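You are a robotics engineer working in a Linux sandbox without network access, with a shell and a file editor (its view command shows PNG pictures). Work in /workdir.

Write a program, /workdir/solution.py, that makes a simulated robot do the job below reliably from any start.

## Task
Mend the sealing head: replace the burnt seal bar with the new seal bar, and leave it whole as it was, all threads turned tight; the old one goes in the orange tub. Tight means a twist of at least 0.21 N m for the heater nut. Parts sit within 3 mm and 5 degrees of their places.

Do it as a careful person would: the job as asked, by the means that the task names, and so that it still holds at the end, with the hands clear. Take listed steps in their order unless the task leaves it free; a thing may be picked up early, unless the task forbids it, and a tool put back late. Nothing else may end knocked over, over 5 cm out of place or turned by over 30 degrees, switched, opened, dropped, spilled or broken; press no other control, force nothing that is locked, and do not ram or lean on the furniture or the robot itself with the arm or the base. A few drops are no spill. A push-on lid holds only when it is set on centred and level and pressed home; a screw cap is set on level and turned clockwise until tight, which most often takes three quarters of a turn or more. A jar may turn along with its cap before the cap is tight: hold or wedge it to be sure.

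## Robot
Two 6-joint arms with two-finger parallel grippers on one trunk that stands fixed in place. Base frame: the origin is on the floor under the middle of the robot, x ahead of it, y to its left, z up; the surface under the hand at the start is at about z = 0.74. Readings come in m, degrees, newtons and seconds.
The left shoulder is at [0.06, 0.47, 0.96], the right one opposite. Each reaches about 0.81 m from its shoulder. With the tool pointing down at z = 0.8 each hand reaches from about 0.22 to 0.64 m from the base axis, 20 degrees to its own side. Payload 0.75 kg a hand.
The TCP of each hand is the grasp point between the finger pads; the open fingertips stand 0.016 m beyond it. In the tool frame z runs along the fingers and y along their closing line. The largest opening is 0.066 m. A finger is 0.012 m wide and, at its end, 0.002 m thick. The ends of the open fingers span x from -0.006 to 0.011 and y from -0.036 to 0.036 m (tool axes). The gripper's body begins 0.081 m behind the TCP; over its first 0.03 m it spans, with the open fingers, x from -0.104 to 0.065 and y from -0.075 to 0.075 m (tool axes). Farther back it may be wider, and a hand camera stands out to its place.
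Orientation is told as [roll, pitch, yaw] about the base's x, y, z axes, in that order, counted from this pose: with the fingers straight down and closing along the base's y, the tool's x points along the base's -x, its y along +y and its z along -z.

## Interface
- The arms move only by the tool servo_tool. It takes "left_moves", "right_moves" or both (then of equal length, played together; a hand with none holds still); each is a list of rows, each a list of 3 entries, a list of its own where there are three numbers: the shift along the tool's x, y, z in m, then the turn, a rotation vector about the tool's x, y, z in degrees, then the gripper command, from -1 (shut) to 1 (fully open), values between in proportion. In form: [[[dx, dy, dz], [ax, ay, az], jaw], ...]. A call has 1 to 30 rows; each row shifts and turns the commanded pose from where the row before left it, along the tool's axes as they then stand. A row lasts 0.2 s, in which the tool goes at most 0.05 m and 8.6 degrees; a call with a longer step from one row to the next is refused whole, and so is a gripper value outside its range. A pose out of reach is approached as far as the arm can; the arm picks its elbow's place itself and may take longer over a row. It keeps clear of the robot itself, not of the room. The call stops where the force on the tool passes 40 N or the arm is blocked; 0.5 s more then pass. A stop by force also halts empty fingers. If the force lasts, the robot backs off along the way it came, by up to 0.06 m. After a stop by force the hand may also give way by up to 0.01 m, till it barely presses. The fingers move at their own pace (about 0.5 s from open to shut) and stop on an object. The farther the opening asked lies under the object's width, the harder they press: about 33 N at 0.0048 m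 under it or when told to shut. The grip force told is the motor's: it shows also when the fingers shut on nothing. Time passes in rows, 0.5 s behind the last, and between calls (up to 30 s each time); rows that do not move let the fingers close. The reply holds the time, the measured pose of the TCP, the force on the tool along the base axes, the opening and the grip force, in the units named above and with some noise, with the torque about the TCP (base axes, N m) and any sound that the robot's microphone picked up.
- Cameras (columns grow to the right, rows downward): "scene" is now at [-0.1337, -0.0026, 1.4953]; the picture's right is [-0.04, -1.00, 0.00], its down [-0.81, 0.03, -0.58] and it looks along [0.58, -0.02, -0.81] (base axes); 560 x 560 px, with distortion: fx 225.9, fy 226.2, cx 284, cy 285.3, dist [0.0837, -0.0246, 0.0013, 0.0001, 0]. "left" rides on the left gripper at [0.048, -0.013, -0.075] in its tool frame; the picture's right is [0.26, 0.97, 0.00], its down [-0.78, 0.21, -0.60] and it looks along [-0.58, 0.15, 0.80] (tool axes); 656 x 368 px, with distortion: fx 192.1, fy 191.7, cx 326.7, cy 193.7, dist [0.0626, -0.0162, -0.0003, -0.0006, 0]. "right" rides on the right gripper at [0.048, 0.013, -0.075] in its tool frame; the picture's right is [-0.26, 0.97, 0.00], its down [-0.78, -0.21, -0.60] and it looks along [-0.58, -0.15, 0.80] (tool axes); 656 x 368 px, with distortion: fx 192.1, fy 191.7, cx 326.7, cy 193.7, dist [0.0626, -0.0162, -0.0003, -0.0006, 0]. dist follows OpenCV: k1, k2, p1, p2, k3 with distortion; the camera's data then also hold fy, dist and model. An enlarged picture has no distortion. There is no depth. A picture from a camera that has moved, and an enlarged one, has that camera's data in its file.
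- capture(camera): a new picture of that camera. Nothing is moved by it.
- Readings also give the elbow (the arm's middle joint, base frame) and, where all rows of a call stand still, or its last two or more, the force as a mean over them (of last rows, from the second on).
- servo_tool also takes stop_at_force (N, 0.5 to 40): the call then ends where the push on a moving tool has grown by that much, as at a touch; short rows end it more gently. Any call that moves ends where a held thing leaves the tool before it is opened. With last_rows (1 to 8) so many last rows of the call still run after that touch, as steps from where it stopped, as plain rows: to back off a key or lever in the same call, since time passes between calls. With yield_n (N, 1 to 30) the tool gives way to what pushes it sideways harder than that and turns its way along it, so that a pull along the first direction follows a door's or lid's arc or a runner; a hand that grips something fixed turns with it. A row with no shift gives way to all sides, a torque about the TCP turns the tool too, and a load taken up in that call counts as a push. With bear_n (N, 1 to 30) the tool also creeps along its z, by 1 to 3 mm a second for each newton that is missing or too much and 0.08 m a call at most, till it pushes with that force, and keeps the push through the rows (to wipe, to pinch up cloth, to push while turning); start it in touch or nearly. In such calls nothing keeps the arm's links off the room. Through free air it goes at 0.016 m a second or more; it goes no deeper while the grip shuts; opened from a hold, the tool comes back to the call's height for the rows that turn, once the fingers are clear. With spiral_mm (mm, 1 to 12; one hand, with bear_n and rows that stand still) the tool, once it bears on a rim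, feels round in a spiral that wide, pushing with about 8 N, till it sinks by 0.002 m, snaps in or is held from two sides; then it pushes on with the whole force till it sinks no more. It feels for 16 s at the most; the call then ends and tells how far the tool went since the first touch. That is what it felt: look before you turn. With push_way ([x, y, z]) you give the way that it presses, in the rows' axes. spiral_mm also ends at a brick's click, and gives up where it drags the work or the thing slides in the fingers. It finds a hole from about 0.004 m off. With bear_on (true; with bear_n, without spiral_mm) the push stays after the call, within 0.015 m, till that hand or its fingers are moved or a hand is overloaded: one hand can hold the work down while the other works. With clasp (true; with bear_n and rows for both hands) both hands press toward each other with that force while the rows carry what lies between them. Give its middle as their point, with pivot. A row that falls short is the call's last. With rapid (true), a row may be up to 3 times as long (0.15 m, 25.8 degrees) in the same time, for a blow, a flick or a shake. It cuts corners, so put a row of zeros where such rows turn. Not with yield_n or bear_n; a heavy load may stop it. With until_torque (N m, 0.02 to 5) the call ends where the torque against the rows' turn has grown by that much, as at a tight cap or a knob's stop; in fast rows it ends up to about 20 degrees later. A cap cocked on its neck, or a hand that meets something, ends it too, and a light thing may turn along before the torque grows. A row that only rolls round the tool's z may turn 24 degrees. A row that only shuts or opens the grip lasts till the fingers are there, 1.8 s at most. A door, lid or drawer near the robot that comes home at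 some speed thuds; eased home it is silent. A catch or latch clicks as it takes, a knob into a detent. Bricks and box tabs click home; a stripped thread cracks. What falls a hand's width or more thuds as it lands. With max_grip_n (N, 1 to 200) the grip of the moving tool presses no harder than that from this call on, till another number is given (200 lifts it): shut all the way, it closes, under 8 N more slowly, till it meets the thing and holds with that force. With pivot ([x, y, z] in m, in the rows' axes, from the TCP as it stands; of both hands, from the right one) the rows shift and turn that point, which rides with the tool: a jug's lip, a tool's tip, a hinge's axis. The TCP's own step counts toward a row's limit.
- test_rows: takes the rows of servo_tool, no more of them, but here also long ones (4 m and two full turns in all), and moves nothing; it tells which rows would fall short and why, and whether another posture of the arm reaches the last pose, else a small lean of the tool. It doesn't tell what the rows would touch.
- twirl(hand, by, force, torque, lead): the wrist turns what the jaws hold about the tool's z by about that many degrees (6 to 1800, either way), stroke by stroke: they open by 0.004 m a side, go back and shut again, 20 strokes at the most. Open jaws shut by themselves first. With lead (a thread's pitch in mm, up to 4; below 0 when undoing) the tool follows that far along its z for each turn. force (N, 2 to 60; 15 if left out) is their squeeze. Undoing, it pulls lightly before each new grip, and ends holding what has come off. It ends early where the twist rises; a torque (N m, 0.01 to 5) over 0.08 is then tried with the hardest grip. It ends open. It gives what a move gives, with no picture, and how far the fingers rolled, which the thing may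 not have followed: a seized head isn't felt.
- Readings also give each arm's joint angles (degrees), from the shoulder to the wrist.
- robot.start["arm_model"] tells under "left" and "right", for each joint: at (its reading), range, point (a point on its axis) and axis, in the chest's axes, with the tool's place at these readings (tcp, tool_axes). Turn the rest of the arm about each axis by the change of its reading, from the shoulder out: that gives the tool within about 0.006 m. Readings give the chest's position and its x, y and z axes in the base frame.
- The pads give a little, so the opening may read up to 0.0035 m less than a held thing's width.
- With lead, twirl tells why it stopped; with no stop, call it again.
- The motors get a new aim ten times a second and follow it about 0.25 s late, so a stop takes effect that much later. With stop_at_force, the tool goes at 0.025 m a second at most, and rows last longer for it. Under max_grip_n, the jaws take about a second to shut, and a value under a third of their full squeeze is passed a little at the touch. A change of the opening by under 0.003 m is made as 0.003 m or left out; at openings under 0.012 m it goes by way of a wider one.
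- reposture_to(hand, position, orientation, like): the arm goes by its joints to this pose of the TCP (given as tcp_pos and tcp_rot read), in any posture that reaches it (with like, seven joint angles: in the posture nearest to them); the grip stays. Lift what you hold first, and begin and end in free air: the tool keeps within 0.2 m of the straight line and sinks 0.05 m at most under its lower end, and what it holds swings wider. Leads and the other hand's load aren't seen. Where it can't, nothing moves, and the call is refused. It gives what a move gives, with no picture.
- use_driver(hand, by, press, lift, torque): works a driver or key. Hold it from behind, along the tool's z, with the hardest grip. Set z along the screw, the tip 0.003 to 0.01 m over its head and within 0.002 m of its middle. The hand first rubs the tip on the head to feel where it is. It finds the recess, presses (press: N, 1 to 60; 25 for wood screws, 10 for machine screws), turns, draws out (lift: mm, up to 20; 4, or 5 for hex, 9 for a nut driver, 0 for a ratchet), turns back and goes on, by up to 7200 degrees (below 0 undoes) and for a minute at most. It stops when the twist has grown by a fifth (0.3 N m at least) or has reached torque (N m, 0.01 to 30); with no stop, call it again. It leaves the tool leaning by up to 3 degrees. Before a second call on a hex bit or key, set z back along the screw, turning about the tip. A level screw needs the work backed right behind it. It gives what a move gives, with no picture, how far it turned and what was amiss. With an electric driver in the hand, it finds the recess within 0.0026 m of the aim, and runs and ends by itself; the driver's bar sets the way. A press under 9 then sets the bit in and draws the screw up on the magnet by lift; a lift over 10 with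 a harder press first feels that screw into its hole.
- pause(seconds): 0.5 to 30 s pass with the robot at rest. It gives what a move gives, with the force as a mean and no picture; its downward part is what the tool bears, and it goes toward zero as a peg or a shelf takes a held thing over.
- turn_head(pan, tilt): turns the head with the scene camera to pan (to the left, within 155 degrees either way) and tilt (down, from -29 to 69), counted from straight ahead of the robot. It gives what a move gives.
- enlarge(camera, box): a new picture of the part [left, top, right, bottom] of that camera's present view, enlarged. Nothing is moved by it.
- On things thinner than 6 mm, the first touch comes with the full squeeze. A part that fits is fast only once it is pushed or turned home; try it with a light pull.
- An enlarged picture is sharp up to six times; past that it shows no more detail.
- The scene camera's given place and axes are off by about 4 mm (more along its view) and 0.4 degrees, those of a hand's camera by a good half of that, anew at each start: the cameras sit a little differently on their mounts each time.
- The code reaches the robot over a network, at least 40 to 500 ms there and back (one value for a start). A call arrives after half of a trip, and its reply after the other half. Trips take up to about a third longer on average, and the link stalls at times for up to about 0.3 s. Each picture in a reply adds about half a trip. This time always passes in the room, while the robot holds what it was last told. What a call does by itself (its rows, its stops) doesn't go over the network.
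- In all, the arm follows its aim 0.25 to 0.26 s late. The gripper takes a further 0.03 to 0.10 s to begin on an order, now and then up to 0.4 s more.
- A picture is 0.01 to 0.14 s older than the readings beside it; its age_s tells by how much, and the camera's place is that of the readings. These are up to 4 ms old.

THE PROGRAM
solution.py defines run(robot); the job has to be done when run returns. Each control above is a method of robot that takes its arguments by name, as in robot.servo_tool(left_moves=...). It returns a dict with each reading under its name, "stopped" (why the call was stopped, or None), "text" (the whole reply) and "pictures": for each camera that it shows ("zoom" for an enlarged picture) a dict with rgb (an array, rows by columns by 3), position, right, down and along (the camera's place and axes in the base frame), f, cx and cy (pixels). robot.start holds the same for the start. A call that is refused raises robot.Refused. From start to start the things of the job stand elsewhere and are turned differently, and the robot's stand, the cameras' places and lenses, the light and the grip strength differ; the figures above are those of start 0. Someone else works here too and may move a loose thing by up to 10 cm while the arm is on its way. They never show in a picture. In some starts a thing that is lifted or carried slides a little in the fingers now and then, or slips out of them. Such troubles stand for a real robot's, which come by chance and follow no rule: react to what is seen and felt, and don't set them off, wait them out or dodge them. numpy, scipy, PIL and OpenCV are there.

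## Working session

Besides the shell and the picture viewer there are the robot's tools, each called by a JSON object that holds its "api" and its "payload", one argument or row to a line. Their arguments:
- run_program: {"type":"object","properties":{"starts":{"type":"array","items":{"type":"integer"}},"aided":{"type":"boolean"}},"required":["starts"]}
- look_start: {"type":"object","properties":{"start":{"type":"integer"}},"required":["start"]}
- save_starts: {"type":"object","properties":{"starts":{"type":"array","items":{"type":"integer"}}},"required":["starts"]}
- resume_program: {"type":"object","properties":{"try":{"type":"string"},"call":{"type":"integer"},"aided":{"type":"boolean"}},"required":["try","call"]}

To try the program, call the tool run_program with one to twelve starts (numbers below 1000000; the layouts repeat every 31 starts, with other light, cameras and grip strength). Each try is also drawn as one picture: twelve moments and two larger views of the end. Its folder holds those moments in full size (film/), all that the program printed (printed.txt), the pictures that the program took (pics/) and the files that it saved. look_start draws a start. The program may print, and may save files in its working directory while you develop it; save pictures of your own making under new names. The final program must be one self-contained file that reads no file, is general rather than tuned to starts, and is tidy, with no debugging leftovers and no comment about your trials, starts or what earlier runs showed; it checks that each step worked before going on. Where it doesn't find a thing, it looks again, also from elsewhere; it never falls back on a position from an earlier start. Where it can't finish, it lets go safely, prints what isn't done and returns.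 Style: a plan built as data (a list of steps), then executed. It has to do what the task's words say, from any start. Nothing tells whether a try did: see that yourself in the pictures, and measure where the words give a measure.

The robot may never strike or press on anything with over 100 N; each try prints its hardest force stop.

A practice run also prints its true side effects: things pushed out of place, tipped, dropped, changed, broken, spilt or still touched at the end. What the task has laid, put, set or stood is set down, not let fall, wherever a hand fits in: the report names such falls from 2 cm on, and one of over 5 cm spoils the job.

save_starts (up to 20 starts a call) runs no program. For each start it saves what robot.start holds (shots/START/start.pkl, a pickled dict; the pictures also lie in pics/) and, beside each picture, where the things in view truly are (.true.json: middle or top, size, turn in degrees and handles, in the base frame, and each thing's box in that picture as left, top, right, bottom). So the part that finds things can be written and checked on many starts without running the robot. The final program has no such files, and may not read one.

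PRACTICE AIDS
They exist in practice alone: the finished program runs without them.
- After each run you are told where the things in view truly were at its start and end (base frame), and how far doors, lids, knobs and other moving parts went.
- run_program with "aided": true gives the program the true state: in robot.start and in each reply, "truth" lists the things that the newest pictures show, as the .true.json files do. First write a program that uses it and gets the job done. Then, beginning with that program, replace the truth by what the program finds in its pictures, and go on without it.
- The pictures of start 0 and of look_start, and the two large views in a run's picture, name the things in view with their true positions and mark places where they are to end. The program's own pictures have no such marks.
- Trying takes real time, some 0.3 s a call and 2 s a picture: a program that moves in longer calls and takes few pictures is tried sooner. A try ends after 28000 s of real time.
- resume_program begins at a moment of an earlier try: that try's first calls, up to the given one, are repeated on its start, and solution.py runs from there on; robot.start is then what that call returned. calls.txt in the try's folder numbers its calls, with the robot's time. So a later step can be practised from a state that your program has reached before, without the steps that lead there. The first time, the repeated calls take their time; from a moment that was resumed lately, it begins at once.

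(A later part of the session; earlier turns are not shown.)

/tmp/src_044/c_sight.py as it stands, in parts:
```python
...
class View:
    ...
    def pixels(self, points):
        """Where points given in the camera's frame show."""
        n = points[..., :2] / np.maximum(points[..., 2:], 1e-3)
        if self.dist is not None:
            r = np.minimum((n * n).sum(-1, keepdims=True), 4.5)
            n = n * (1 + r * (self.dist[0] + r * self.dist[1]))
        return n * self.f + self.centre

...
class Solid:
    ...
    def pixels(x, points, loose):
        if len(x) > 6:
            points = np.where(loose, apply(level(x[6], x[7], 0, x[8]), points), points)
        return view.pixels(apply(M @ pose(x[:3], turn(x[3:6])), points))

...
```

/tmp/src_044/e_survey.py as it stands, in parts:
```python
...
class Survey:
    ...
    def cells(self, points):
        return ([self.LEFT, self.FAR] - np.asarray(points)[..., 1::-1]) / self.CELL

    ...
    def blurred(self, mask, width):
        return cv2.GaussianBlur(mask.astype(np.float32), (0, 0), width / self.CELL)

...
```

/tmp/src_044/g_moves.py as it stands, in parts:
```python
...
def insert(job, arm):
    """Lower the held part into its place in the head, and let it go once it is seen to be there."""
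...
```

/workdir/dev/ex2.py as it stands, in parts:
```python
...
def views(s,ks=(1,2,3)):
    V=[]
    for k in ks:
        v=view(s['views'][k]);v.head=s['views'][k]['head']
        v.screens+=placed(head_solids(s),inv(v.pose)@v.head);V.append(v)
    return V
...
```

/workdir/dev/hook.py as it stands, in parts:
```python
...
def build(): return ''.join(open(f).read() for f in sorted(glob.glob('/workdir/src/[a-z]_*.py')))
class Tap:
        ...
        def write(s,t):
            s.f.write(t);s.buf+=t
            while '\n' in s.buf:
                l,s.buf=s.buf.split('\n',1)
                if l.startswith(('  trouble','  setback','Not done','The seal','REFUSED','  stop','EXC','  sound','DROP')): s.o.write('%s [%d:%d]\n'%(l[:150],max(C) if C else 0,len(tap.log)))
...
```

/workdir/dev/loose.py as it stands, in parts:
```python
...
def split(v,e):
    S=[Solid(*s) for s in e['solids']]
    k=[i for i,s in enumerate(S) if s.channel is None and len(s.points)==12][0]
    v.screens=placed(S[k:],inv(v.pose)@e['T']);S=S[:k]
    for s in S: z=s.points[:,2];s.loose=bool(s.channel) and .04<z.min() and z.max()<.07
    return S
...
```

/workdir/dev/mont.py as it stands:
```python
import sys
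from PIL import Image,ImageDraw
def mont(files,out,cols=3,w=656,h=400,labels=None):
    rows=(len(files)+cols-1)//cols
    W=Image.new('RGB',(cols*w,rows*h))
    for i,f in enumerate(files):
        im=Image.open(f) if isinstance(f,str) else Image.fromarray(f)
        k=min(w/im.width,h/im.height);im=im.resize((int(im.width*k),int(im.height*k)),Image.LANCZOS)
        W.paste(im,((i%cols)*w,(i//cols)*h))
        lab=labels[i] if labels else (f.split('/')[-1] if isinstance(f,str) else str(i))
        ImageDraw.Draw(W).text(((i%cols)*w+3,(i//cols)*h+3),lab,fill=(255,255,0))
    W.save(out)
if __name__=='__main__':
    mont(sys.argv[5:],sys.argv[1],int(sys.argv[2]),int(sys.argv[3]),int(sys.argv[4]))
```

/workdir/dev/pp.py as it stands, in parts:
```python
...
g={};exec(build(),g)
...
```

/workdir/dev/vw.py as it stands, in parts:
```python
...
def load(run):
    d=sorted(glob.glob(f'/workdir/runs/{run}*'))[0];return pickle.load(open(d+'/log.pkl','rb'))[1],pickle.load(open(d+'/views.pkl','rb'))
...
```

```bash
cd /workdir; cat src/h_plan.py; cat dev/mk.py dev/hook.py; ls dev
```

```text
# ---------------------------------------------------------------- steps

def measure_cameras(job):
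    """The fingertips in each hand camera's picture show how that camera sits on its mount."""
    for arm in job.arms.values():
        job.stand_back(arm)
        tips = fingertips(arm.width())
        view = arm.view(apply(arm.pose(), np.vstack([solid.points[:4] for solid in tips])), 45)
        view.screens = []
        T, score = fit(view, arm.pose(), tips, [0.004] * 6, (30, 20, 12, 6, 3, 3))
        if score < 0.4:
            raise Trouble(f"the {arm.side} fingertips do not show")
        arm.mount_shift = inv(T) @ arm.pose() @ arm.mount_shift


def clear_workplace(job, bar):
    job.survey()
    job.locate(bar)
    if job.clutter is False:
        job.clutter = (job.chart.ground == 0) & ~job.covered([job.head, job.tub, bar])
    if norm(bar.pose[:2, 3] - WORKPLACE) < 0.16:
        lay_aside(job, fetch(job, bar))


def overreach(job, T):
    """By how much the head at T is too far for easy work.

    Each nut needs one arm upright over it, and the bar needs both; but the arm by the tub may lean.
    """
    nuts = [T @ pose((x, 0, 0)) for x in (-STUD_X, STUD_X)]
    ways = [job.nearest_arm(nut).distance(nut) for nut in nuts] + [job.arms["left"].distance(T)]
    leaning = job.arms["right"].distance(T)
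    return max(0, max(ways) - 0.552) + 0.4 * max(0, leaning - 0.552)


def draw_near(job):
    job.survey()
    start, chart = job.head.pose, job.chart
    if overreach(job, start) < 0.015:
        return
    clearance, inland = chart.clearance(job.corners(job.head)), chart.distances(chart.top)
    foot = apply(start, [[x, y, 0] for x in np.linspace(-0.085, 0.085, 9) for y in (-0.048, 0.048)])

    def cost(T):
        shift = T[:3, 3] - start[:3, 3]
        room = chart.read(clearance, foot + np.linspace(0.2, 1, 9)[:, None, None] * shift).min()
        edge = chart.read(inland, T[None, None, :3, 3]).min()
        return 0.08 * norm(shift) + overreach(job, T) + 3 * max(0, 0.015 - room) + 1.5 * max(0, 0.062 - edge)

    goal = min((level(*(WORKPLACE + [dx, dy]), TABLE, yaw_of(start)) for dx in np.arange(-0.06, 0.06, 0.005)
                for dy in np.arange(-0.05, 0.051, 0.005)), key=cost)
    drag_head(job, goal)
    if overreach(job, job.head.pose) > overreach(job, goal) + 0.02:
        raise Trouble("the head is not yet within reach")


def fetch(job, part, arm=None):
    """Get a part from wherever it is now into this hand, or else the nearer one; return that arm."""
    job.survey()
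    if part.fitted:
        arm = arm or job.nearest_arm(job.seat(part))
        pick_from_head(job, arm, part)
        return arm
    job.locate(part)
    nearest = job.nearest_arm(part.pose)
    arm = arm or nearest
    if arm is not nearest and arm.distance(part.pose) > 0.65:
        pick_from_table(job, nearest, part)
        lay_aside(job, nearest, arm)
        job.survey()
    pick_from_table(job, arm, part)
    return arm


def lay_aside(job, arm, partner=None):
    set_down(job, arm, free_spot(job, arm, partner))


def trace(job, part):
    """Bring the map up to date, and find a part again if it has been lost."""
    job.survey()
    if part.before is not None:
        job.locate(part)


def undo(job, nut):
    if not nut.fitted or nut.rise > nut.thread - 0.002:
        return
    arm = reach_for(job, nut)
    spin(job, arm, nut, 2 * np.pi * ((nut.thread - nut.rise) / PITCH + 1.5))
    let_go_of(job, arm, nut)
    if nut.rise < nut.thread - 0.003:
        raise Trouble(f"the {nut.name} is still on its thread")
    nut.rise = nut.thread


def take_off(job, part):
    if part.thread:
        undo(job, part)
    trace(job, part)
    if part.fitted or job.near_head(part.pose[:3, 3], 0.1 + part.length):
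        roomy = job.nearest_arm(job.tub.pose)
        choose = part.fitted and not part.thread and roomy.distance(job.head.pose) < 0.572
        lay_aside(job, fetch(job, part, roomy if choose else None))


def scrap(job, part):
    trace(job, part)
    if not part.fitted and np.all(np.abs((inv(job.tub.pose) @ part.pose)[:3, 3]) < (0.068, 0.048, 0.02)):
        return
    arm = fetch(job, part, job.nearest_arm(job.tub.pose))
    carry_over(job, arm, handiest(arm, job.tub.pose, stance(arm)))
    job.look_at(arm, job.tub, WIDE)
    set_down(job, arm, handiest(arm, level(*job.tub.pose[:2, 3], TABLE + 0.003, yaw_of(job.tub.pose)), stance(arm)))


def put_on(job, part):
    arm = fetch(job, part, job.nearest_arm(job.seat(part)) if part.thread else None)
    for _ in range(4):
        if not sits_square(arm):
            lay_aside(job, arm)
            arm = fetch(job, part, arm)
    insert(job, arm)
    sits = job.look_at_seat(arm, part)
    if norm(sits[:3, 3] - [0, 0, part.thread]) > 0.003 or norm(rotvec(sits)) > 4 * DEG:
        raise Trouble(f"the {part.name} sits askew")
    part.to_go = RUN_DOWN


def inspect(job, part):
    """From across the head, see that a part sits level and right down in its place."""
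    arm = job.nearest_arm(job.head.pose)
    job.make_way_for(arm)
    arm.opening = 0.066
    across = [grip_on(job.head.pose, 0.12, side * np.pi / 2) @ pose((0.02, 0, 0)) for side in (-1, 1)]
    arm.move(at_height(arm.pose(), max(arm.pose()[2, 3], TABLE + 0.12)))
    arm.move(min(across, key=arm.chain.span))
    sits = job.look_at_seat(arm, part)
    if sits[2, 3] > 0.003 or abs(rotvec(sits)[1]) > 2 * DEG:
        raise Setback(f"the {part.name} does not sit right down")


def run_down(job, nut):
    """Screw a nut down to just over the block, which would rock on the bar under a single nut."""
    arm = reach_for(job, nut)
    spin(job, arm, nut, -nut.to_go)
    let_go_of(job, arm, nut)
    if nut.rise > nut.thread - 0.001:
        raise Setback(f"the {nut.name} does not take its thread")
    if nut.rise > 0.004:
        nut.to_go = 2 * np.pi * (nut.rise - 0.002) / PITCH
        raise Trouble(f"the {nut.name} has not come down")


def level_block(job, nut):
    """Turn a nut till the block rocks up against the other one, and back till it lies flat again."""
    arm = reach_for(job, nut)
    twist(job, arm, nut, SNUG)
    spin(job, arm, nut, 110 * DEG)
    let_go_of(job, arm, nut)


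def tighten(job, nut):
    """Turn a nut tight; tell whether it was tight already."""
    arm = reach_for(job, nut)
    angle = twist(job, arm, nut, TIGHT)
    let_go_of(job, arm, nut)
    return angle < 45 * DEG


def try_nuts(job, *nuts):
    if not any(tighten(job, nut) for nut in 2 * nuts):
        raise Trouble("the nuts do not stay tight")
    if max(nut.rise for nut in nuts) > 0.004:
        raise Setback("a nut has jammed on its way down")


def push_back(job):
    def astray():
        job.survey()
        return 0 if job.home is None else norm(job.head.pose[:2, 3] - job.home[:2, 3])

    if astray() > 0.02:
        drag_head(job, job.home)
    if astray() > 0.03:
        raise Trouble("the head is not yet at its place")


GET_READY = [
    ("measure the hand cameras", measure_cameras),
    ("clear the workplace", clear_workplace, "new bar"),
    ("draw the head between the arms", draw_near),
]
MEND = [
    ("undo the left nut", undo, "left nut"),
    ("take off the left nut", take_off, "left nut"),
    ("undo the right nut", undo, "right nut"),
    ("take off the right nut", take_off, "right nut"),
    ("lift off the heater block", take_off, "heater block"),
    ("put the burnt bar in the tub", scrap, "burnt bar"),
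    ("lay in the new bar", put_on, "new bar"),
    ("set the heater block back", put_on, "heater block"),
    ("see that the block lies flat", inspect, "heater block"),
    ("set the right nut on its stud", put_on, "right nut"),
    ("run the right nut down", run_down, "right nut"),
    ("set the left nut on its stud", put_on, "left nut"),
    ("run the left nut down", run_down, "left nut"),
    ("level the heater block", level_block, "left nut"),
    ("tighten the right nut", tighten, "right nut"),
    ("tighten the left nut", tighten, "left nut"),
    ("try both nuts once more", try_nuts, "right nut", "left nut"),
    ("see that the block still lies flat", inspect, "heater block"),
    ("push the head back to its place", push_back),
]
PLAN = GET_READY + MEND


# ---------------------------------------------------------------- running the plan

def recover(job):
    """After a trouble: note what has slipped out, set down or let go of all else, and get the hands clear."""
    job.charted = False
    for arm in job.arms.values():
        if arm.load and arm.width() < 0.012:
            arm.load = None
        if arm.load:
            arm.gauge = arm.width()
            lay_aside(job, arm)
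        elif arm.opening == 0:
            arm.relax()
            release(arm)
        job.stand_back(arm)


def attempt(job, action, *things):
    """Do a step, trying again after a trouble; tell whether it got done."""
    tries = 0
    while tries < 12:
        try:
            if tries:
                recover(job)
                job.survey()
            action(job, *things)
            return True
        except (Trouble, job.robot.Refused, ValueError, IndexError, cv2.error) as trouble:
            print(f"  trouble: {trouble}")
            tries += 1 + getattr(trouble, "tries", 0)
    return False


def run(robot):
    job, number, setbacks = Job(robot), 0, 0
    while number < len(PLAN) and setbacks < 4:
        words, action, *names = PLAN[number]
        print(words)
        try:
            if not attempt(job, action, *[job.things[name] for name in names]):
                break
            number += 1
        except Setback as setback:
            print(f"  setback: {setback}")
            number, setbacks = len(GET_READY), setbacks + 1
    attempt(job, recover)
    left = [step[0] for step in PLAN[number:]]
    print("Not done: " + "; ".join(left) if left else "The sealing head is mended.")
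import sys,glob,pickle,os,time
sys.path.insert(0,'/workdir/dev')
from hook import build
a=sys.argv[1:]+[None]*3
run=None if a[0] in(None,'-') else a[0];step=int(a[1] or 0);last=int(a[2] or 99)
os.makedirs('/workdir/dev/builds',exist_ok=True);f='/workdir/dev/builds/b%d.py'%time.time();open(f,'w').write(build())
open('/workdir/solution.py','w').write("""import sys;sys.path.insert(0,'/workdir/dev')
from hook import *
exec(compile(open(%r).read(),%r,'exec'))
run0=run
def run(robot): main(globals(),robot,%r,%d,%d)
"""%(f,f,run,step,last))
if run:
    d=sorted(glob.glob(f'/workdir/runs/{run}*'))[0];print('resume',d.split('/')[-1],'call',pickle.load(open(d+'/ck.pkl','rb'))[step][0])
"""dev harness: builds the solution from src/, logs calls, replays, draws fits"""
import time,glob,os,sys,pickle,json,numpy as np,cv2
np.set_printoptions(precision=2,suppress=True,linewidth=200)
def build(): return ''.join(open(f).read() for f in sorted(glob.glob('/workdir/src/[a-z]_*.py')))
class Tap:
    def __init__(s,robot,run=None,n=0):
        s.robot=robot;s.Refused=getattr(robot,'Refused',Exception);s.log=[];s.old=[];s.truth={};s.t0=time.time();s.cap=2600;s.views={}
        if run:
            d=sorted(glob.glob(f'/workdir/runs/{run}*'))[0];s.start,L=pickle.load(open(d+'/log.pkl','rb'));s.old=L[:n]
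            s.out=sys.stdout
            if robot is not None: sys.stdout=open(os.devnull,'w')
        else: s.start=robot.start
        s.note(s.start)
    def note(s,r):
        seen={}
        for t in r.get('truth',[]):
            if 'centre' in t: seen.setdefault(t['name'],[]).append(t)
        s.truth.update(seen)
    def live(s): return len(s.log)>=len(s.old)
    def __getattr__(s,name):
        def f(**kw):
            i=len(s.log)
            if i>s.cap or time.time()-s.t0>7000: raise SystemExit('harness limit')
            if i<len(s.old):
                e=s.old[i]
                if i==len(s.old)-1 or e[0]!=name: sys.stdout=s.out
                assert e[0]==name,(i,e[0],name);r=e[2]
                if isinstance(r,str): s.log.append(e);raise s.Refused(r)
            else:
                try: r=getattr(s.robot,name)(**kw)
                except s.Refused as x: s.log.append((name,kw,str(x)));print('REFUSED',name,x);raise
                if r.get('stopped'): print('  felt' if 'spiral_mm' in kw else '  stop',i+1,r['stopped'])
                odd=[k+':'+str(v) for k,v in r.items() if not k.startswith(('left','right','chest','head','stopped','text','time_s','truth','pictures')) and 'times' not in k and 'stops' not in k]
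                if odd: print('  felt' if 'spiral_mm' in kw else '  sound',i+1,odd)
            s.log.append((name,kw,r));s.note(r);return r
        return f
    def save(s): pickle.dump((s.start,s.log),open('log.pkl','wb'));pickle.dump(s.views,open('views.pkl','wb'))
def draw(g,view,T,solids,k=1.5):
    im=cv2.resize(view.rgb,None,fx=k,fy=k,interpolation=cv2.INTER_CUBIC)
    for s,P,uv,n,w in g['outline'](view,g['inv'](view.pose)@T,solids,6.):
        d,st=g['edges'](view.channel(s.channel),uv,n,3)
        for u,a,b in zip(uv,d,st):
            cv2.circle(im,(int((u[0]+.5)*k*16-8),int((u[1]+.5)*k*16-8)),18,(0,0,255) if b>.07 and abs(a)<1.5 else (255,0,255),-1,cv2.LINE_AA,4)
    return im
def watch(g,tap,pics=True):
    old=g['search']
    def search(view,T,solids,*a,**k):
        R,sc=old(view,T,solids,*a,**k);d=g['inv'](T)@R
        print('  fit',len(tap.log),'%.2f'%sc,d[:3,3]*1000,np.degrees(g['rotvec'](d)))
        if pics and tap.live(): cv2.imwrite('v%03d.jpg'%len(tap.log),draw(g,view,R,solids)[...,::-1])
        return R,sc
    g['search']=search
def show(tap,arm,tag='',T=None,g=None):
    r=arm.job.reading;h=arm.side
    e='' if T is None else 'err %s'%(g['gap'](arm.pose(),T)*np.r_[[1000]*3,[57.3]*3])
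    print(tag,len(tap.log),'p',arm.pose()[:3,3]*1000,e,'q6',r[h+'_joint angles'][6],'F',r[h+'_contact_force'],'Tz',r[h+'_wrist_torque'][2],'w',r[h+'_grip_width'],r[h+'_grasp_force'])
def tr(tap,*names):
    print('   true',[(n[:10],t['centre'],t['yaw'],t['tilt']) for n in names for t in tap.truth.get(n,[])])

NAMES={'head':'head carrier','tub':'orange tub','heater block':'heater block','burnt bar':'burnt seal bar','new bar':'new seal bar','left nut':'heater nut','right nut':'heater nut'}
def instrument(g,tap,pics=True):
    """verbose dev prints around the solution's own functions"""
    Job,Arm=g['Job'],g['Arm'];inv=g['inv'];K=np.r_[[1000]*3,[57.3]*3];st={}
    old=g['search']
    def search(view,T,solids,*a,**k):
        R,sc=old(view,T,solids,*a,**k)
        if sc>=st.get('sc',-1) or st.get('view') is not view: st.update(view=view,R=R,sc=sc,solids=solids,T=T)
        return R,sc
    g['search']=search
    def wrap(cls,name,after):
        f=getattr(cls,name)
        def w(self,*a,**k):
            try: return f(self,*a,**k)
            finally: after(self,*a,**k)
        setattr(cls,name,w)
    def fitline(tag):
        d=inv(st['T'])@st['R'];print('  %d %s %.2f'%(len(tap.log),tag,st['sc']),(d[:3,3]*1000).round(1),np.degrees(g['rotvec'](d)).round(1))
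        tap.views[len(tap.log)]=dict(tag=tag,cam=st['view'].pose,size=st['view'].size,T=st['T'],R=st['R'],sc=st['sc'],solids=[(s.points,s.channel,s.weight,s.planes is not None) for s in st['solids']],screens=[s.points for s in st['view'].screens])
        if pics and tap.live(): cv2.imwrite('v%03d.jpg'%len(tap.log),draw(g,st['view'],st['R'],st['solids'],1.2)[...,::-1])
    wrap(Job,'look_at',lambda j,a,t,s:fitline('see '+t.name))
    wrap(Job,'look_at_head',lambda j,a,s,d=None:fitline('see head'))
    wrap(Job,'look_at_seat',lambda j,a,t:(fitline('seat '+t.name+' rise %.1f'%(t.rise*1000)),t.thread and print('      in hand',((inv(a.pose())@st['R'])[:3,3]*1000).round(1))))
    def ld(j,a): fitline('load');print('      held',(a.held[:3,3]*1000).round(1),'tilt %.1f'%(g['tilt_of'](g['pose'](R=g['DOWN'])@a.held)*57.3))
    wrap(Job,'look_at_load',ld)
    ex=Job.examine
    def examine(j,t,place):
        t0=time.time();T,sc=ex(j,t,place)
        print('  %d examine'%len(tap.log),t.name,(place*1000).round(),'support %.0f'%sc,'at',(g['apply'](T,[0,0,t.height/2])*1000).round(),'roll %.0f yaw %.0f'%(g['roll_of'](T)*57.3,g['yaw_of'](T)*57.3),'%.0fs'%(time.time()-t0),'|| true',[([round(1000*c) for c in x['centre']],x['yaw'],x['tilt']) for x in tap.truth.get(NAMES[t.name],[])]);return T,sc
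    wl=g['way_it_lies']
    EX=[]
    def way_it_lies(views,thing,spots,faces,taken):
        T,sc=wl(views,thing,spots,faces,taken)
        EX.append(dict(views=[dict(rgb=v.rgb,pose=v.pose,f=v.f,centre=v.centre,screens=[s.points for s in v.screens]) for v in views],name=thing.name,spots=spots,faces=faces,taken=taken,r=(T,sc),truth=dict(tap.truth),call=len(tap.log)));pickle.dump(EX,open('ex.pkl','wb'))
        if pics: cv2.imwrite('x%03d.jpg'%len(tap.log),np.hstack([cv2.resize(draw(g,v,T,thing.details,1.2),(500,400)) for v in views])[...,::-1])
        return T,sc
    g['way_it_lies']=way_it_lies
    Job.examine=examine
    wrap(Arm,'feel_in',lambda a:print('  %d feel_in'%len(tap.log),(a.pose()[:3,3]*1000).round(1),'F',a.get('contact_force').round()))
    wrap(Job,'locate',lambda j,t:print('  %d locate'%len(tap.log),t.name,st.get('found'),None if t.pose is None else (t.pose[:3,3]*1000).round()))
    fd=g['Survey'].find
    def find(s,*a): r=fd(s,*a);st['found']=[(round(float(x[1]),2),(x[0][:2,3]*1000).round().astype(int).tolist()) for x in sorted(r,key=lambda x:-x[1])[:3]];return r
    g['Survey'].find=find
    def mv(tag):
        def f(a,*r,**k):
            T=[x for x in r if isinstance(x,np.ndarray)][-1]
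            print('  %d %s %s'%(len(tap.log),a.side[0],tag+('!' if k.get('free') is False else '')),(a.pose()[:3,3]*1000).round(),'e',(g['gap'](a.pose(),T)*K).round(1),'F',a.get('contact_force').round(),'w',a.width())
        return f
    tw=g['twist']
    def twist(job,arm,nut,torque):
        n=len(tap.log)
        try: a=tw(job,arm,nut,torque);print('      twist angle %.0f'%(a*57.3));return a
        finally: print('      felt',' '.join('%d'%round(100*r[arm.side+'_wrist_torque'][2]) for nm,kw,r in tap.log[n:] if nm=='servo_tool' and len(kw[arm.side+'_moves'])==1 and kw[arm.side+'_moves'][0][2]==-1 and kw[arm.side+'_moves'][0][1][2]>0),'| grip',arm.get('grasp_force'),[r['sound'] for nm,kw,r in tap.log[n:] if not isinstance(r,str) and r.get('sound')])
    g['twist']=twist
    wrap(Arm,'wiggle',lambda a,*r,**k:print('  %d wiggle'%len(tap.log),(a.pose()[:3,3]*1000).round(1),'F',a.get('contact_force').round()));wrap(Arm,'anchor',lambda a:print('  %d anchor'%len(tap.log),a.side,a.anchored));wrap(Arm,'move',mv('mv'));wrap(Arm,'settle',mv('st'))
    wrap(Arm,'roll',lambda a,to,op,*r,**k:op==0 and print('  %d %s roll'%(len(tap.log),a.side[0]),(a.pose()[:3,3]*1000).round(1),'q6 %.0f'%(a.joints()[5]*57.3),'F',a.get('contact_force').round(),'Tz',a.get('wrist_torque')[2],'w',a.width(),a.job.reading.get('sound','')))
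ARM=['command','anchored','opening','offsets','lags','mount','mount_shift','sighted','held','gauge'];THING=['rise','fitted','pose','to_go','lean','before']
def snapshot(job):
    import copy
    return copy.deepcopy(dict(arms={k:({n:getattr(a,n) for n in ARM},a.load and a.load.name) for k,a in job.arms.items()},
        things={k:{n:v for n,v in vars(t).items() if n in THING or n in('tight','spot')} for k,t in job.things.items()},
        job={n:v for n,v in vars(job).items() if n not in('robot','arms','lens','things','head','tub','chart','charted')}))
def restore(job,S):
    for k,(d,load) in S['arms'].items(): vars(job.arms[k]).update(d);job.arms[k].load=load and job.things[load]
    for k,d in S['things'].items(): vars(job.things[k]).update(d)
    vars(job).update(S['job'])
    for t in job.things.values():
        if t.lean is None: t.lean=np.eye(4)
def main(g,robot,run=None,step=0,last=99,pics=True):
    tap=Tap(robot);C={};plan=list(g['PLAN'])
    if run:
        d=sorted(glob.glob(f'/workdir/runs/{run}*'))[0];C={k:v for k,v in pickle.load(open(d+'/ck.pkl','rb')).items() if k<=step}
        tap.start,L=pickle.load(open(d+'/log.pkl','rb'));tap.log=[(a,b,c if isinstance(c,str) else {k:v for k,v in c.items() if k!='pictures'}) for a,b,c in L[:C[step][0]]]
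        init=g['Job'].__init__
        def i2(s,r): init(s,r);restore(s,C[step][1])
        g['Job'].__init__=i2
        plan[step]=(plan[step][0],lambda job,*a,f=plan[step][1]:(job.chart or not any(x.load for x in job.arms.values()) and job.survey(),f(job,*a)),*plan[step][2:])
    begun=[]
    def tagged(k,action):
        first=[1]
        def f(job,*a):
            if k<step and not begun: return
            begun.append(1)
            if k>last: raise SystemExit
            if first: first.pop();C[k]=(len(tap.log),snapshot(job));print(' [step %d call %d t %s]'%(k,len(tap.log),job.reading['time_s']))
            try: action(job,*a)
            except (ValueError,IndexError,cv2.error):
                import traceback;print('EXC',traceback.format_exc()[-140:].replace('\n',' '));print(traceback.format_exc());raise
            if k==last: C[k+1]=(len(tap.log),snapshot(job));print(' [step %d call %d]'%(k+1,len(tap.log)))
        return f
    g['PLAN'][:]=[(w,tagged(k,a),*n) for k,(w,a,*n) in enumerate(plan)]
    instrument(g,tap,pics)
    import io,traceback
    class Tee:
        def __init__(s): s.f=open('trace.txt','w');s.o=sys.stdout;s.buf=''
        def write(s,t):
            s.f.write(t);s.buf+=t
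            while '\n' in s.buf:
                l,s.buf=s.buf.split('\n',1)
                if l.startswith(('  trouble','  setback','Not done','The seal','REFUSED','  stop','EXC','  sound','DROP')): s.o.write('%s [%d:%d]\n'%(l[:150],max(C) if C else 0,len(tap.log)))
        def flush(s): s.f.flush()
    sys.stdout=tee=Tee()
    try: g['run0'](tap)
    except SystemExit as x: print('  stop harness',x) if x.args else 0
    except Exception: print('EXC',traceback.format_exc()[-140:].replace('\n',' '));print(traceback.format_exc())
    finally: sys.stdout=tee.o;tee.f.close();tap.save();pickle.dump(C,open('ck.pkl','wb'));print('calls',len(tap.log),'real %.0f'%(time.time()-tap.t0))
G.pkl
Ms.pkl
Ms2.pkl
Ms3.pkl
__pycache__
a.png
b.png
ba.py
blk.pkl
blk1.py
blk2.py
blk3.py
builds
c.png
cal.py
ch1.py
ch2.py
ctl.py
drift.py
drift2.py
dry.py
ds.py
ed.py
ex1.py
ex2.py
ex3.py
ex4.py
ex5.py
ex6.py
ex7.py
exp.py
exv.py
fm.py
hook.py
ins.py
jl.py
job.py
jr.py
kin.py
lagreg.py
lay.py
lg.py
lg2.py
loose.py
lr2.py
mk.py
mkx.py
model.py
mont.py
pl.py
pp.py
rex.py
rise.py
rise2.py
rise3.py
rp.py
sc1.py
sc2.py
sc3.py
sc4.py
sc5.py
sc6.py
seat.py
slips.py
st.py
st1.pkl
sv.py
sv2.py
sv3.py
sv4.py
t1.py
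t10.py
t11.py
t12.py
t13.py
t14.py
t15.py
t16.py
t17.py
t18.py
t2.py
t3.py
t4.py
t5.py
t6.py
t7.py
t8.py
t9.py
tb.py
test_bar.py
tt.py
tub1.py
tub2.py
tub3.py
tub4.py
tubds.pkl
tubds.py
un1.py
un2.py
vis.py
vw.py
x_col.py
x_ledge.py
x_rep.py
x_spi.py
x_wig.py
yaw.py
z12.png
z14.png
z7.png
```

```bash
cd /workdir; python3 -c "import sys;sys.path.insert(0,'dev');from hook import build;open('solution.py','w').write(build())"; cat dev/pp.py; cat dev/blk1.py; cat dev/ed.py; cat dev/tb.py; grep -n "locate\|step\|trouble" runs/044_start111/trace.txt | head -60
```

```text
"""helpers for the pictures of plain runs"""
import sys,json,glob,numpy as np
from PIL import Image
sys.path.insert(0,'/workdir/dev')
from hook import build,draw
g={};exec(build(),g)
def pic(f):
    j=json.load(open(f[:-4]+'.json'));j['rgb']=np.array(Image.open(f).convert('RGB'));return j
def surveys(d):
    """numbers of the first pictures of all maps in a run"""
    fs=sorted(glob.glob(d+'/pics/*_zoom.json'),key=lambda f:int(f.split('/')[-1].split('_')[0]))
    sc=[f[:-5]+'.png' for f in fs if json.load(open(f))['position'][2]>1.3]
    return [sc[i:i+3] for i in range(0,len(sc)-2,3)]
def chart(files): return g['Survey']([g['View'](pic(f)) for f in files])
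from pp import *
import cv2,pickle,os
from mont import mont
globals().update({k:g[k] for k in 'mark ring box Solid screws flats STUD_X DEG BLOCK WHOLE_BLOCK'.split()})
if not os.path.exists('blk.pkl'):
    D=[]
    for d in sorted(glob.glob('/workdir/runs/04[24]*')):
        try: V=pickle.load(open(d+'/views.pkl','rb'));start,L=pickle.load(open(d+'/log.pkl','rb'))
        except Exception: continue
        for n,v in V.items():
            if v['tag'] not in('see heater block','see new bar','see burnt bar','see left nut','see right nut'): continue
            r=L[n-1][2];D.append(dict(v,run=d[14:],n=n,pic=r['pictures']['zoom'],truth=r['truth']))
    pickle.dump(D,open('blk.pkl','wb'))
D=[v for v in pickle.load(open('blk.pkl','rb')) if 'block' in v['tag']]
def view_of(v):
    view=g['View'](v['pic']);view.shrink(v['size'][0]/view.size[0]);view.pose=v['cam'];view.screens=[Solid(p) for p in v['screens']];return view
plate=lambda c,w=.5:Solid(box(0.0305,(-0.0114,0.0114),(0.018,0.0265),0.002),c,w)
M={'old':BLOCK,'whole':WHOLE_BLOCK,
 'a':[BLOCK[0],plate('any'),*BLOCK[2:4],*screws((-STUD_X,STUD_X),0,0.0184,0.0048,'any')],
 'b':[Solid(BLOCK[0].points,'red',.5),*flats(.07,.0147,[.0184],.5),plate('any'),*BLOCK[2:4],*screws((-STUD_X,STUD_X),0,0.0184,0.0048,'any')],
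 'c':[Solid(BLOCK[0].points),mark(box(.07,(-.0147,.0147),(.0184,.0184)),'any'),plate('any'),*BLOCK[2:4],*screws((-STUD_X,STUD_X),0,0.0184,0.0048,'any')],
}
if __name__=='__main__':
  for name,m in M.items():
    R=[]
    for v in D:
        tr=[t for t in v['truth'] if t['name']=='heater block']
        if not tr or tr[0]['tilt']>10: continue
        view=view_of(v);T,s=g['search'](view,v['T'],m,[0.02,0.02,0.01,6*DEG,6*DEG,15*DEG],.17,np.array([-10,0,10])*DEG)
        far=g['search'](view,v['T']@g['level'](0,.06,0,.5),m,[0.02,0.02,0.01,6*DEG,6*DEG,15*DEG],.17,np.array([-10,0,10])*DEG)[1]
        d=g['inv'](v['R'])@T;R.append([s,far,*(d[:3,3]*1000),g['tilt_of'](T)/DEG])
    R=np.array(R);print(name,len(R),'score',np.percentile(R[:,0],[0,5,25,50]),'false',np.percentile(R[:,1],[50,90,100]),'d',np.median(R[:,2:5],0),np.abs(R[:,2:5]).max(0),'tilt',np.percentile(R[:,5],[50,90,100]),flush=True)
def sub(f,*pairs):
    p='/workdir/src/'+f;s=open(p).read()
    for a,b in pairs:
        assert s.count(a)==1,(f,a,s.count(a))
        s=s.replace(a,b)
    open(p,'w').write(s)
"""trace with the truth of a thing: tb.py RUN a b name"""
import sys,glob,pickle,re
d=sorted(glob.glob(f'/workdir/runs/{sys.argv[1]}*'))[0];a,b=map(int,sys.argv[2:4]);names=sys.argv[4:]
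s,L=pickle.load(open(d+'/log.pkl','rb'));n=0;last=None
for l in open(d+'/trace.txt'):
    m=re.match(r'  (\d+) ',l)
    if m: n=int(m.group(1))
    if a<=n<=b and 'locate head' not in l and 'locate tub' not in l:
        t=''
        if m and names and not isinstance(L[n-1][2],str):
            t=' '.join('%s y%d t%d'%([round(1000*c) for c in x['centre']],x['yaw'],x['tilt']) for x in L[n-1][2].get('truth',[]) if 'centre' in x and any(k in x['name'] for k in names))
            t,last=('' if t==last else t),t or last
        print(re.sub(r'\s+',' ',l.rstrip())[:125],t and '|| '+t)
2: [step 0 call 0 t 0.0]
8: [step 1 call 6 t 5.8]
9:  9 locate head [(1.09, [431, -74]), (0.83, [431, -74]), (0.39, [676, -116])] [431. -74. 740.]
10:  9 locate tub [(0.88, [415, -321]), (0.78, [415, -321]), (0.32, [702, 24])] [ 415. -321.  740.]
11:  9 locate new bar [(0.71, [285, 232]), (0.55, [284, 230]), (0.42, [437, -552])] [285. 232. 740.]
13: [step 2 call 9 t 5.8]
26: [step 3 call 25 t 40.4]
82: [step 4 call 111 t 155.1]
85:  116 locate head [(1.11, [344, -2]), (0.99, [344, -2]), (0.38, [681, -123])] [349.   1. 740.]
86:  116 locate tub [(0.87, [415, -321]), (0.78, [415, -321]), (0.32, [702, 24])] [ 415. -321.  740.]
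106: [step 5 call 136 t 195.4]
162: [step 6 call 218 t 306.9]
165:  223 locate head [(1.13, [344, -2]), (0.88, [344, -2]), (0.34, [678, -11])] [345.   0. 740.]
166:  223 locate tub [(0.86, [415, -321]), (0.77, [415, -321]), (0.3, [701, 23])] [ 415. -321.  740.]
186: [step 7 call 239 t 345.2]
189:  244 locate head [(1.09, [344, -2]), (0.9, [344, -2]), (0.36, [671, -52])] [347.   2. 740.]
190:  244 locate tub [(0.88, [415, -321]), (0.8, [415, -321]), (0.31, [701, 23])] [ 415. -321.  740.]
210: [step 8 call 261 t 381.9]
213:  266 locate head [(0.5, [751, -192]), (0.38, [653, -117])] [ 751. -192.  740.]
214:  266 locate tub [(0.87, [415, -321]), (0.8, [415, -321]), (0.32, [701, 22])] [ 415. -321.  740.]
216:  trouble: the place is out of reach
217:  269 locate head [(0.45, [751, -191]), (0.38, [653, -118])] [ 751. -192.  740.]
218:  269 locate tub [(0.89, [415, -321]), (0.8, [415, -321]), (0.32, [701, 23])] [ 415. -321.  740.]
220:  trouble: the place is out of reach
221:  272 locate head [(0.46, [751, -192]), (0.34, [648, -115])] [ 751. -192.  740.]
222:  272 locate tub [(0.87, [415, -321]), (0.78, [415, -321]), (0.31, [703, 24])] [ 415. -321.  740.]
224:  trouble: the place is out of reach
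225:  275 locate head [(0.49, [751, -191]), (0.34, [639, -100])] [ 751. -192.  740.]
226:  275 locate tub [(0.88, [415, -321]), (0.8, [415, -321]), (0.33, [703, 24])] [ 415. -321.  740.]
228:  trouble: the place is out of reach
229:  278 locate head [(0.47, [751, -191]), (0.35, [648, -114])] [ 751. -192.  740.]
230:  278 locate tub [(0.89, [415, -321]), (0.78, [415, -321]), (0.32, [701, 23])] [ 415. -321.  740.]
232:  trouble: the place is out of reach
233:  281 locate head [(0.48, [752, -192]), (0.36, [654, -117])] [ 751. -192.  740.]
234:  281 locate tub [(0.87, [415, -321]), (0.78, [415, -321]), (0.33, [703, 23])] [ 415. -321.  740.]
236:  trouble: the place is out of reach
237:  284 locate head [(0.48, [751, -191]), (0.38, [654, -113])] [ 751. -192.  740.]
238:  284 locate tub [(0.87, [415, -321]), (0.79, [415, -321]), (0.34, [702, 23])] [ 415. -321.  740.]
240:  trouble: the place is out of reach
241:  287 locate head [(0.46, [751, -191]), (0.33, [652, -114])] [ 751. -192.  740.]
242:  287 locate tub [(0.89, [415, -321]), (0.81, [415, -321]), (0.3, [702, 23])] [ 415. -321.  740.]
244:  trouble: the place is out of reach
245:  290 locate head [(0.5, [751, -191]), (0.39, [654, -112])] [ 751. -192.  740.]
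246:  290 locate tub [(0.87, [415, -321]), (0.79, [415, -321]), (0.3, [675, 16])] [ 415. -321.  740.]
248:  trouble: the place is out of reach
249:  293 locate head [(0.47, [752, -192]), (0.41, [651, -114])] [ 751. -192.  740.]
250:  293 locate tub [(0.88, [415, -321]), (0.79, [415, -321]), (0.3, [702, 23])] [ 415. -321.  740.]
252:  trouble: the place is out of reach
253:  296 locate head [(0.48, [751, -192]), (0.36, [647, -116])] [ 751. -192.  740.]
254:  296 locate tub [(0.88, [415, -321]), (0.81, [415, -321]), (0.34, [701, 23])] [ 415. -321.  740.]
256:  trouble: the place is out of reach
257:  299 locate head [(0.51, [751, -191]), (0.37, [654, -114])] [ 751. -192.  740.]
258:  299 locate tub [(0.87, [415, -321]), (0.78, [415, -321]), (0.3, [642, 22])] [ 415. -321.  740.]
260:  trouble: the place is out of reach
```

```bash
cd /workdir/dev; cat > hd1.py <<'E'
from pp import *
import pickle,cv2
start,L=pickle.load(open('/workdir/runs/044_start111/log.pkl','rb'))
ims=[]
for n in (244,266):
    ch=g['Survey']([g['View'](L[k-1][2]['pictures']['zoom']) for k in (n-2,n-1,n)])
    v=ch.views[1]
    rgb=g['sample'](v.rgb,v.pixels(g['apply'](g['inv'](v.pose),ch.points)))
    l,r,b=cv2.split(ch.colour)
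    m=np.dstack([g['scarlet'](l,r,b),g['gold'](l,r,b),g['painted'](l,r,b)]).astype(np.uint8)*255
    ims.append(np.hstack([rgb[100:,180:380],m[100:,180:380],np.dstack([ch.ground*120+ch.top*100]*3)[100:,180:380]]))
    c=ch.cells([.344,0]).astype(int);s=np.s_[c[1]-40:c[1]+30,c[0]-50:c[0]+50]
    print(r[s].max(),b[s].min(), ch.blurred(g['painted'](l,r,b),.012)[s].max())
cv2.imwrite('a.png',cv2.resize(np.vstack(ims),None,fx=2,fy=2)[...,::-1])
E
python3 hd1.py
```

```text
0.8339403 -0.40496543 0.8007267
0.21471576 -0.28236502 0.053780828
```

View /workdir/dev/a.png

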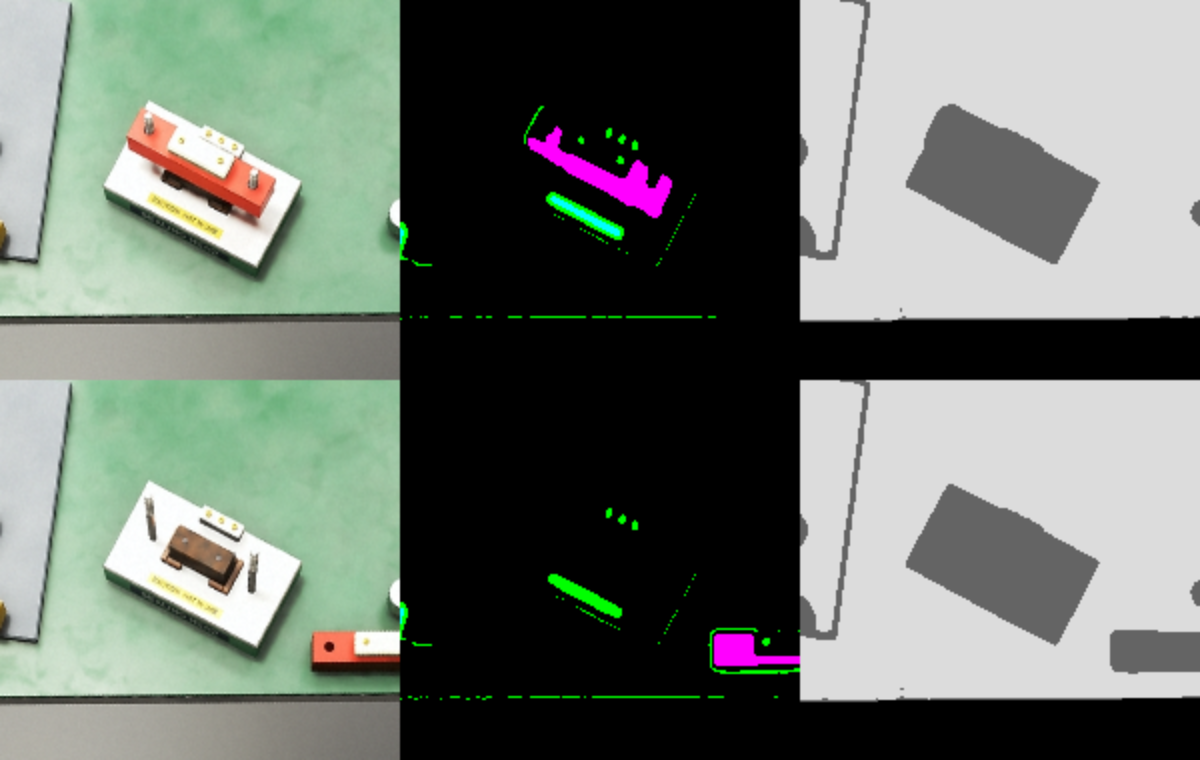

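```bash
cd /workdir/dev; grep -n "step\|trouble" ../runs/044_start113/trace.txt | head -30; python3 - <<'E'
import pickle
s,L=pickle.load(open('/workdir/runs/044_start113/log.pkl','rb'))
for i,(n,k,r) in enumerate(L):
    if not isinstance(r,str) and 'out of reach' in r.get('text',''):
        t=r['text'];j=t.index('out of reach');print(i+1,t[max(0,j-100):j+200].replace('\n',' '),r['left_tcp_pos'],r['right_tcp_pos'],r['right_tcp_rot']);
        if i>420: break
E
cat ../runs/045*/printed.txt | head -60
```

```text
2: [step 0 call 0 t 0.0]
8: [step 1 call 6 t 6.5]
13: [step 2 call 9 t 6.5]
26: [step 3 call 21 t 40.2]
80: [step 4 call 104 t 159.1]
99:  trouble: the left arm was stopped on its way
112: [step 5 call 137 t 220.4]
167: [step 6 call 220 t 351.9]
191: [step 7 call 244 t 395.8]
216: [step 8 call 272 t 445.9]
242: [step 9 call 300 t 491.5]
286: [step 10 call 341 t 563.8]
305:  trouble: the right arm was stopped on its way
307:  trouble: the right arm was stopped on its way
309:  trouble: the right arm was stopped on its way
311:  trouble: the right arm was stopped on its way
313:  trouble: the right arm was stopped on its way
315:  trouble: the right arm was stopped on its way
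317:  trouble: the right arm was stopped on its way
319:  trouble: the right arm was stopped on its way
321:  trouble: the right arm was stopped on its way
323:  trouble: the right arm was stopped on its way
325:  trouble: the right arm was stopped on its way
327:  trouble: the right arm was stopped on its way
330:  trouble: the right arm was stopped on its way
241 angles: [58.1, 26.3, 0.0, 118.2, -2.6, 33.8, -33.9] right_elbow: [0.158, -0.312, 1.2029] right hand out of reach, approached as far as the arm can: row 4 (row 4: the arm would meet the robot's body; short by 0.005 m and 0.0 degrees) right joints allow a turn about the tool's z of: [160.0, 0.0] chest [0.2707, 0.4395, 0.9493] [0.2577, -0.1611, 0.7588] [-2.2, -0.6, 94.1]
361 t angles: [73.1, 47.7, 0.0, 67.0, -1.8, 64.0, 1.6] right_elbow: [0.1358, -0.2189, 1.118] right hand out of reach, approached as far as the arm can: row 7 (row 7: the arm would meet the robot's body; short by 0.01 m and 1.0 degrees) right joints allow a turn about the tool's z of: [170.0, -30.0] ches [0.2689, 0.4402, 0.9488] [0.2218, 0.0447, 0.7929] [-1.6, -1.4, 72.3]
362 t angles: [73.1, 47.9, 0.0, 66.9, -1.8, 64.0, 1.6] right_elbow: [0.1362, -0.219, 1.1169] right hand out of reach, approached as far as the arm can: row 2 (row 2: the arm would meet the robot's body; short by 0.028 m and 1.0 degrees) right joints allow a turn about the tool's z of: [0.0, -30.0] chest [0.2689, 0.4402, 0.9488] [0.2216, 0.0443, 0.7917] [-1.6, -1.3, 72.3]
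363 t angles: [73.2, 47.9, 0.0, 66.9, -1.8, 64.0, 1.6] right_elbow: [0.1362, -0.219, 1.1169] right hand out of reach, approached as far as the arm can: row 1 (row 1: the arm would meet the robot's body; short by 0.01 m and 0.0 degrees) right joints allow a turn about the tool's z of: [0.0, -30.0] chest  [0.2689, 0.4402, 0.9488] [0.2216, 0.0444, 0.7916] [-1.6, -1.3, 72.3]
365 t angles: [69.4, 70.1, 0.0, 26.2, 0.2, 82.4, 12.1] right_elbow: [0.1661, -0.187, 1.0059] right hand out of reach, approached as far as the arm can: row 1 (row 1: joint 2 at its end (1 is at the shoulder); short by 0.027 m and 2.0 degrees) right joints allow a turn about the tool's z of: [160.0, -180 [0.2689, 0.4402, 0.949] [0.2717, 0.097, 0.7735] [0.5, -1.3, 57.3]
366 nt angles: [68.9, 70.2, 0.0, 25.8, 0.4, 81.9, 11.6] right_elbow: [0.169, -0.1881, 1.005] right hand out of reach, approached as far as the arm can: row 1 (row 1: joint 2 at its end (1 is at the shoulder); short by 0.035 m and 0.0 degrees) right joints allow a turn about the tool's z of: [160.0, -180 [0.2689, 0.4402, 0.949] [0.2774, 0.098, 0.7744] [0.8, -2.0, 57.2]
367 nt angles: [68.7, 69.9, 0.0, 26.6, 0.5, 80.9, 11.8] right_elbow: [0.17, -0.1881, 1.0071] right hand out of reach, approached as far as the arm can: row 1 (row 1: joint 2 at its end (1 is at the shoulder); short by 0.019 m and 1.0 degrees) right joints allow a turn about the tool's z of: [160.0, -180 [0.2689, 0.4402, 0.949] [0.2797, 0.0987, 0.7742] [1.0, -2.6, 56.8]
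368  angles: [68.7, 68.6, 0.0, 29.1, 0.5, 79.0, 12.1] right_elbow: [0.1691, -0.1889, 1.0141] right hand out of reach, approached as far as the arm can: row 1 (row 1: joint 2 at its end (1 is at the shoulder); short by 0.018 m and 1.0 degrees) right joints allow a turn about the tool's z of: [160.0, -180 [0.2689, 0.4402, 0.949] [0.2797, 0.0987, 0.7741] [1.2, -3.1, 56.4]
369 nt angles: [68.7, 67.6, 0.0, 31.3, 0.6, 77.1, 12.3] right_elbow: [0.169, -0.1902, 1.019] right hand out of reach, approached as far as the arm can: row 1 (row 1: joint 2 at its end (1 is at the shoulder); short by 0.019 m and 1.0 degrees) right joints allow a turn about the tool's z of: [160.0, -180 [0.2689, 0.4402, 0.949] [0.2798, 0.0996, 0.7736] [1.4, -3.9, 56.2]
370 t angles: [68.7, 66.6, 0.0, 33.7, 0.7, 74.7, 12.4] right_elbow: [0.1679, -0.191, 1.0249] right hand out of reach, approached as far as the arm can: row 1 (row 1: joint 2 at its end (1 is at the shoulder); short by 0.022 m and 1.0 degrees) right joints allow a turn about the tool's z of: [160.0, -180 [0.2691, 0.4403, 0.9491] [0.28, 0.1011, 0.7723] [1.7, -4.9, 56.0]
371 nt angles: [69.2, 68.1, 0.0, 32.9, 0.9, 72.2, 12.5] right_elbow: [0.1669, -0.189, 1.017] right hand out of reach, approached as far as the arm can: row 2 (row 2: joint 2 at its end (1 is at the shoulder); short by 0.022 m and 1.0 degrees) right joints allow a turn about the tool's z of: [160.0, -110 [0.2691, 0.4404, 0.9492] [0.2768, 0.1095, 0.7613] [2.4, -6.5, 56.3]
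372 nt angles: [69.2, 68.1, 0.0, 33.2, 0.9, 71.2, 12.6] right_elbow: [0.1669, -0.189, 1.017] right hand out of reach, approached as far as the arm can: row 1 (row 1: joint 2 at its end (1 is at the shoulder); short by 0.031 m and 0.0 degrees) right joints allow a turn about the tool's z of: [160.0, -90. [0.2692, 0.4404, 0.9493] [0.2774, 0.1116, 0.7602] [2.5, -7.2, 56.2]
373 t angles: [69.3, 67.5, 0.0, 34.8, 0.9, 69.2, 12.6] right_elbow: [0.1661, -0.189, 1.0199] right hand out of reach, approached as far as the arm can: row 1 (row 1: joint 2 at its end (1 is at the shoulder); short by 0.022 m and 1.0 degrees) right joints allow a turn about the tool's z of: [160.0, -80. [0.2692, 0.4404, 0.9493] [0.2772, 0.1135, 0.7583] [2.7, -8.1, 56.2]
374 nt angles: [69.4, 67.0, 0.0, 36.3, 0.8, 67.5, 12.7] right_elbow: [0.1649, -0.19, 1.0228] right hand out of reach, approached as far as the arm can: row 1 (row 1: joint 2 at its end (1 is at the shoulder); short by 0.021 m and 1.0 degrees) right joints allow a turn about the tool's z of: [160.0, -80. [0.2693, 0.4404, 0.9494] [0.2769, 0.1146, 0.7566] [2.9, -8.9, 56.2]
375 t angles: [69.4, 66.2, 0.0, 37.8, 0.8, 66.5, 12.9] right_elbow: [0.1652, -0.1899, 1.027] right hand out of reach, approached as far as the arm can: row 1 (row 1: joint 2 at its end (1 is at the shoulder); short by 0.022 m and 0.0 degrees) right joints allow a turn about the tool's z of: [160.0, -180 [0.2693, 0.4404, 0.9494] [0.2765, 0.1141, 0.757] [2.9, -9.2, 56.0]
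right hand would fall short: row 1, 2, 3, 4, 5, 6, 7, 8, 9, 10, 11, 12, 13, 14, 15, 16, 17, 18, 19, 20, 21, 22, 23, 24, 25, 26, 27, 28, 29, 30 (row 1: joint 6 at its end (1 is at the shoulder); short by 0.068 m and 43.0 degrees; no clear posture reaches the last pose from here)
```

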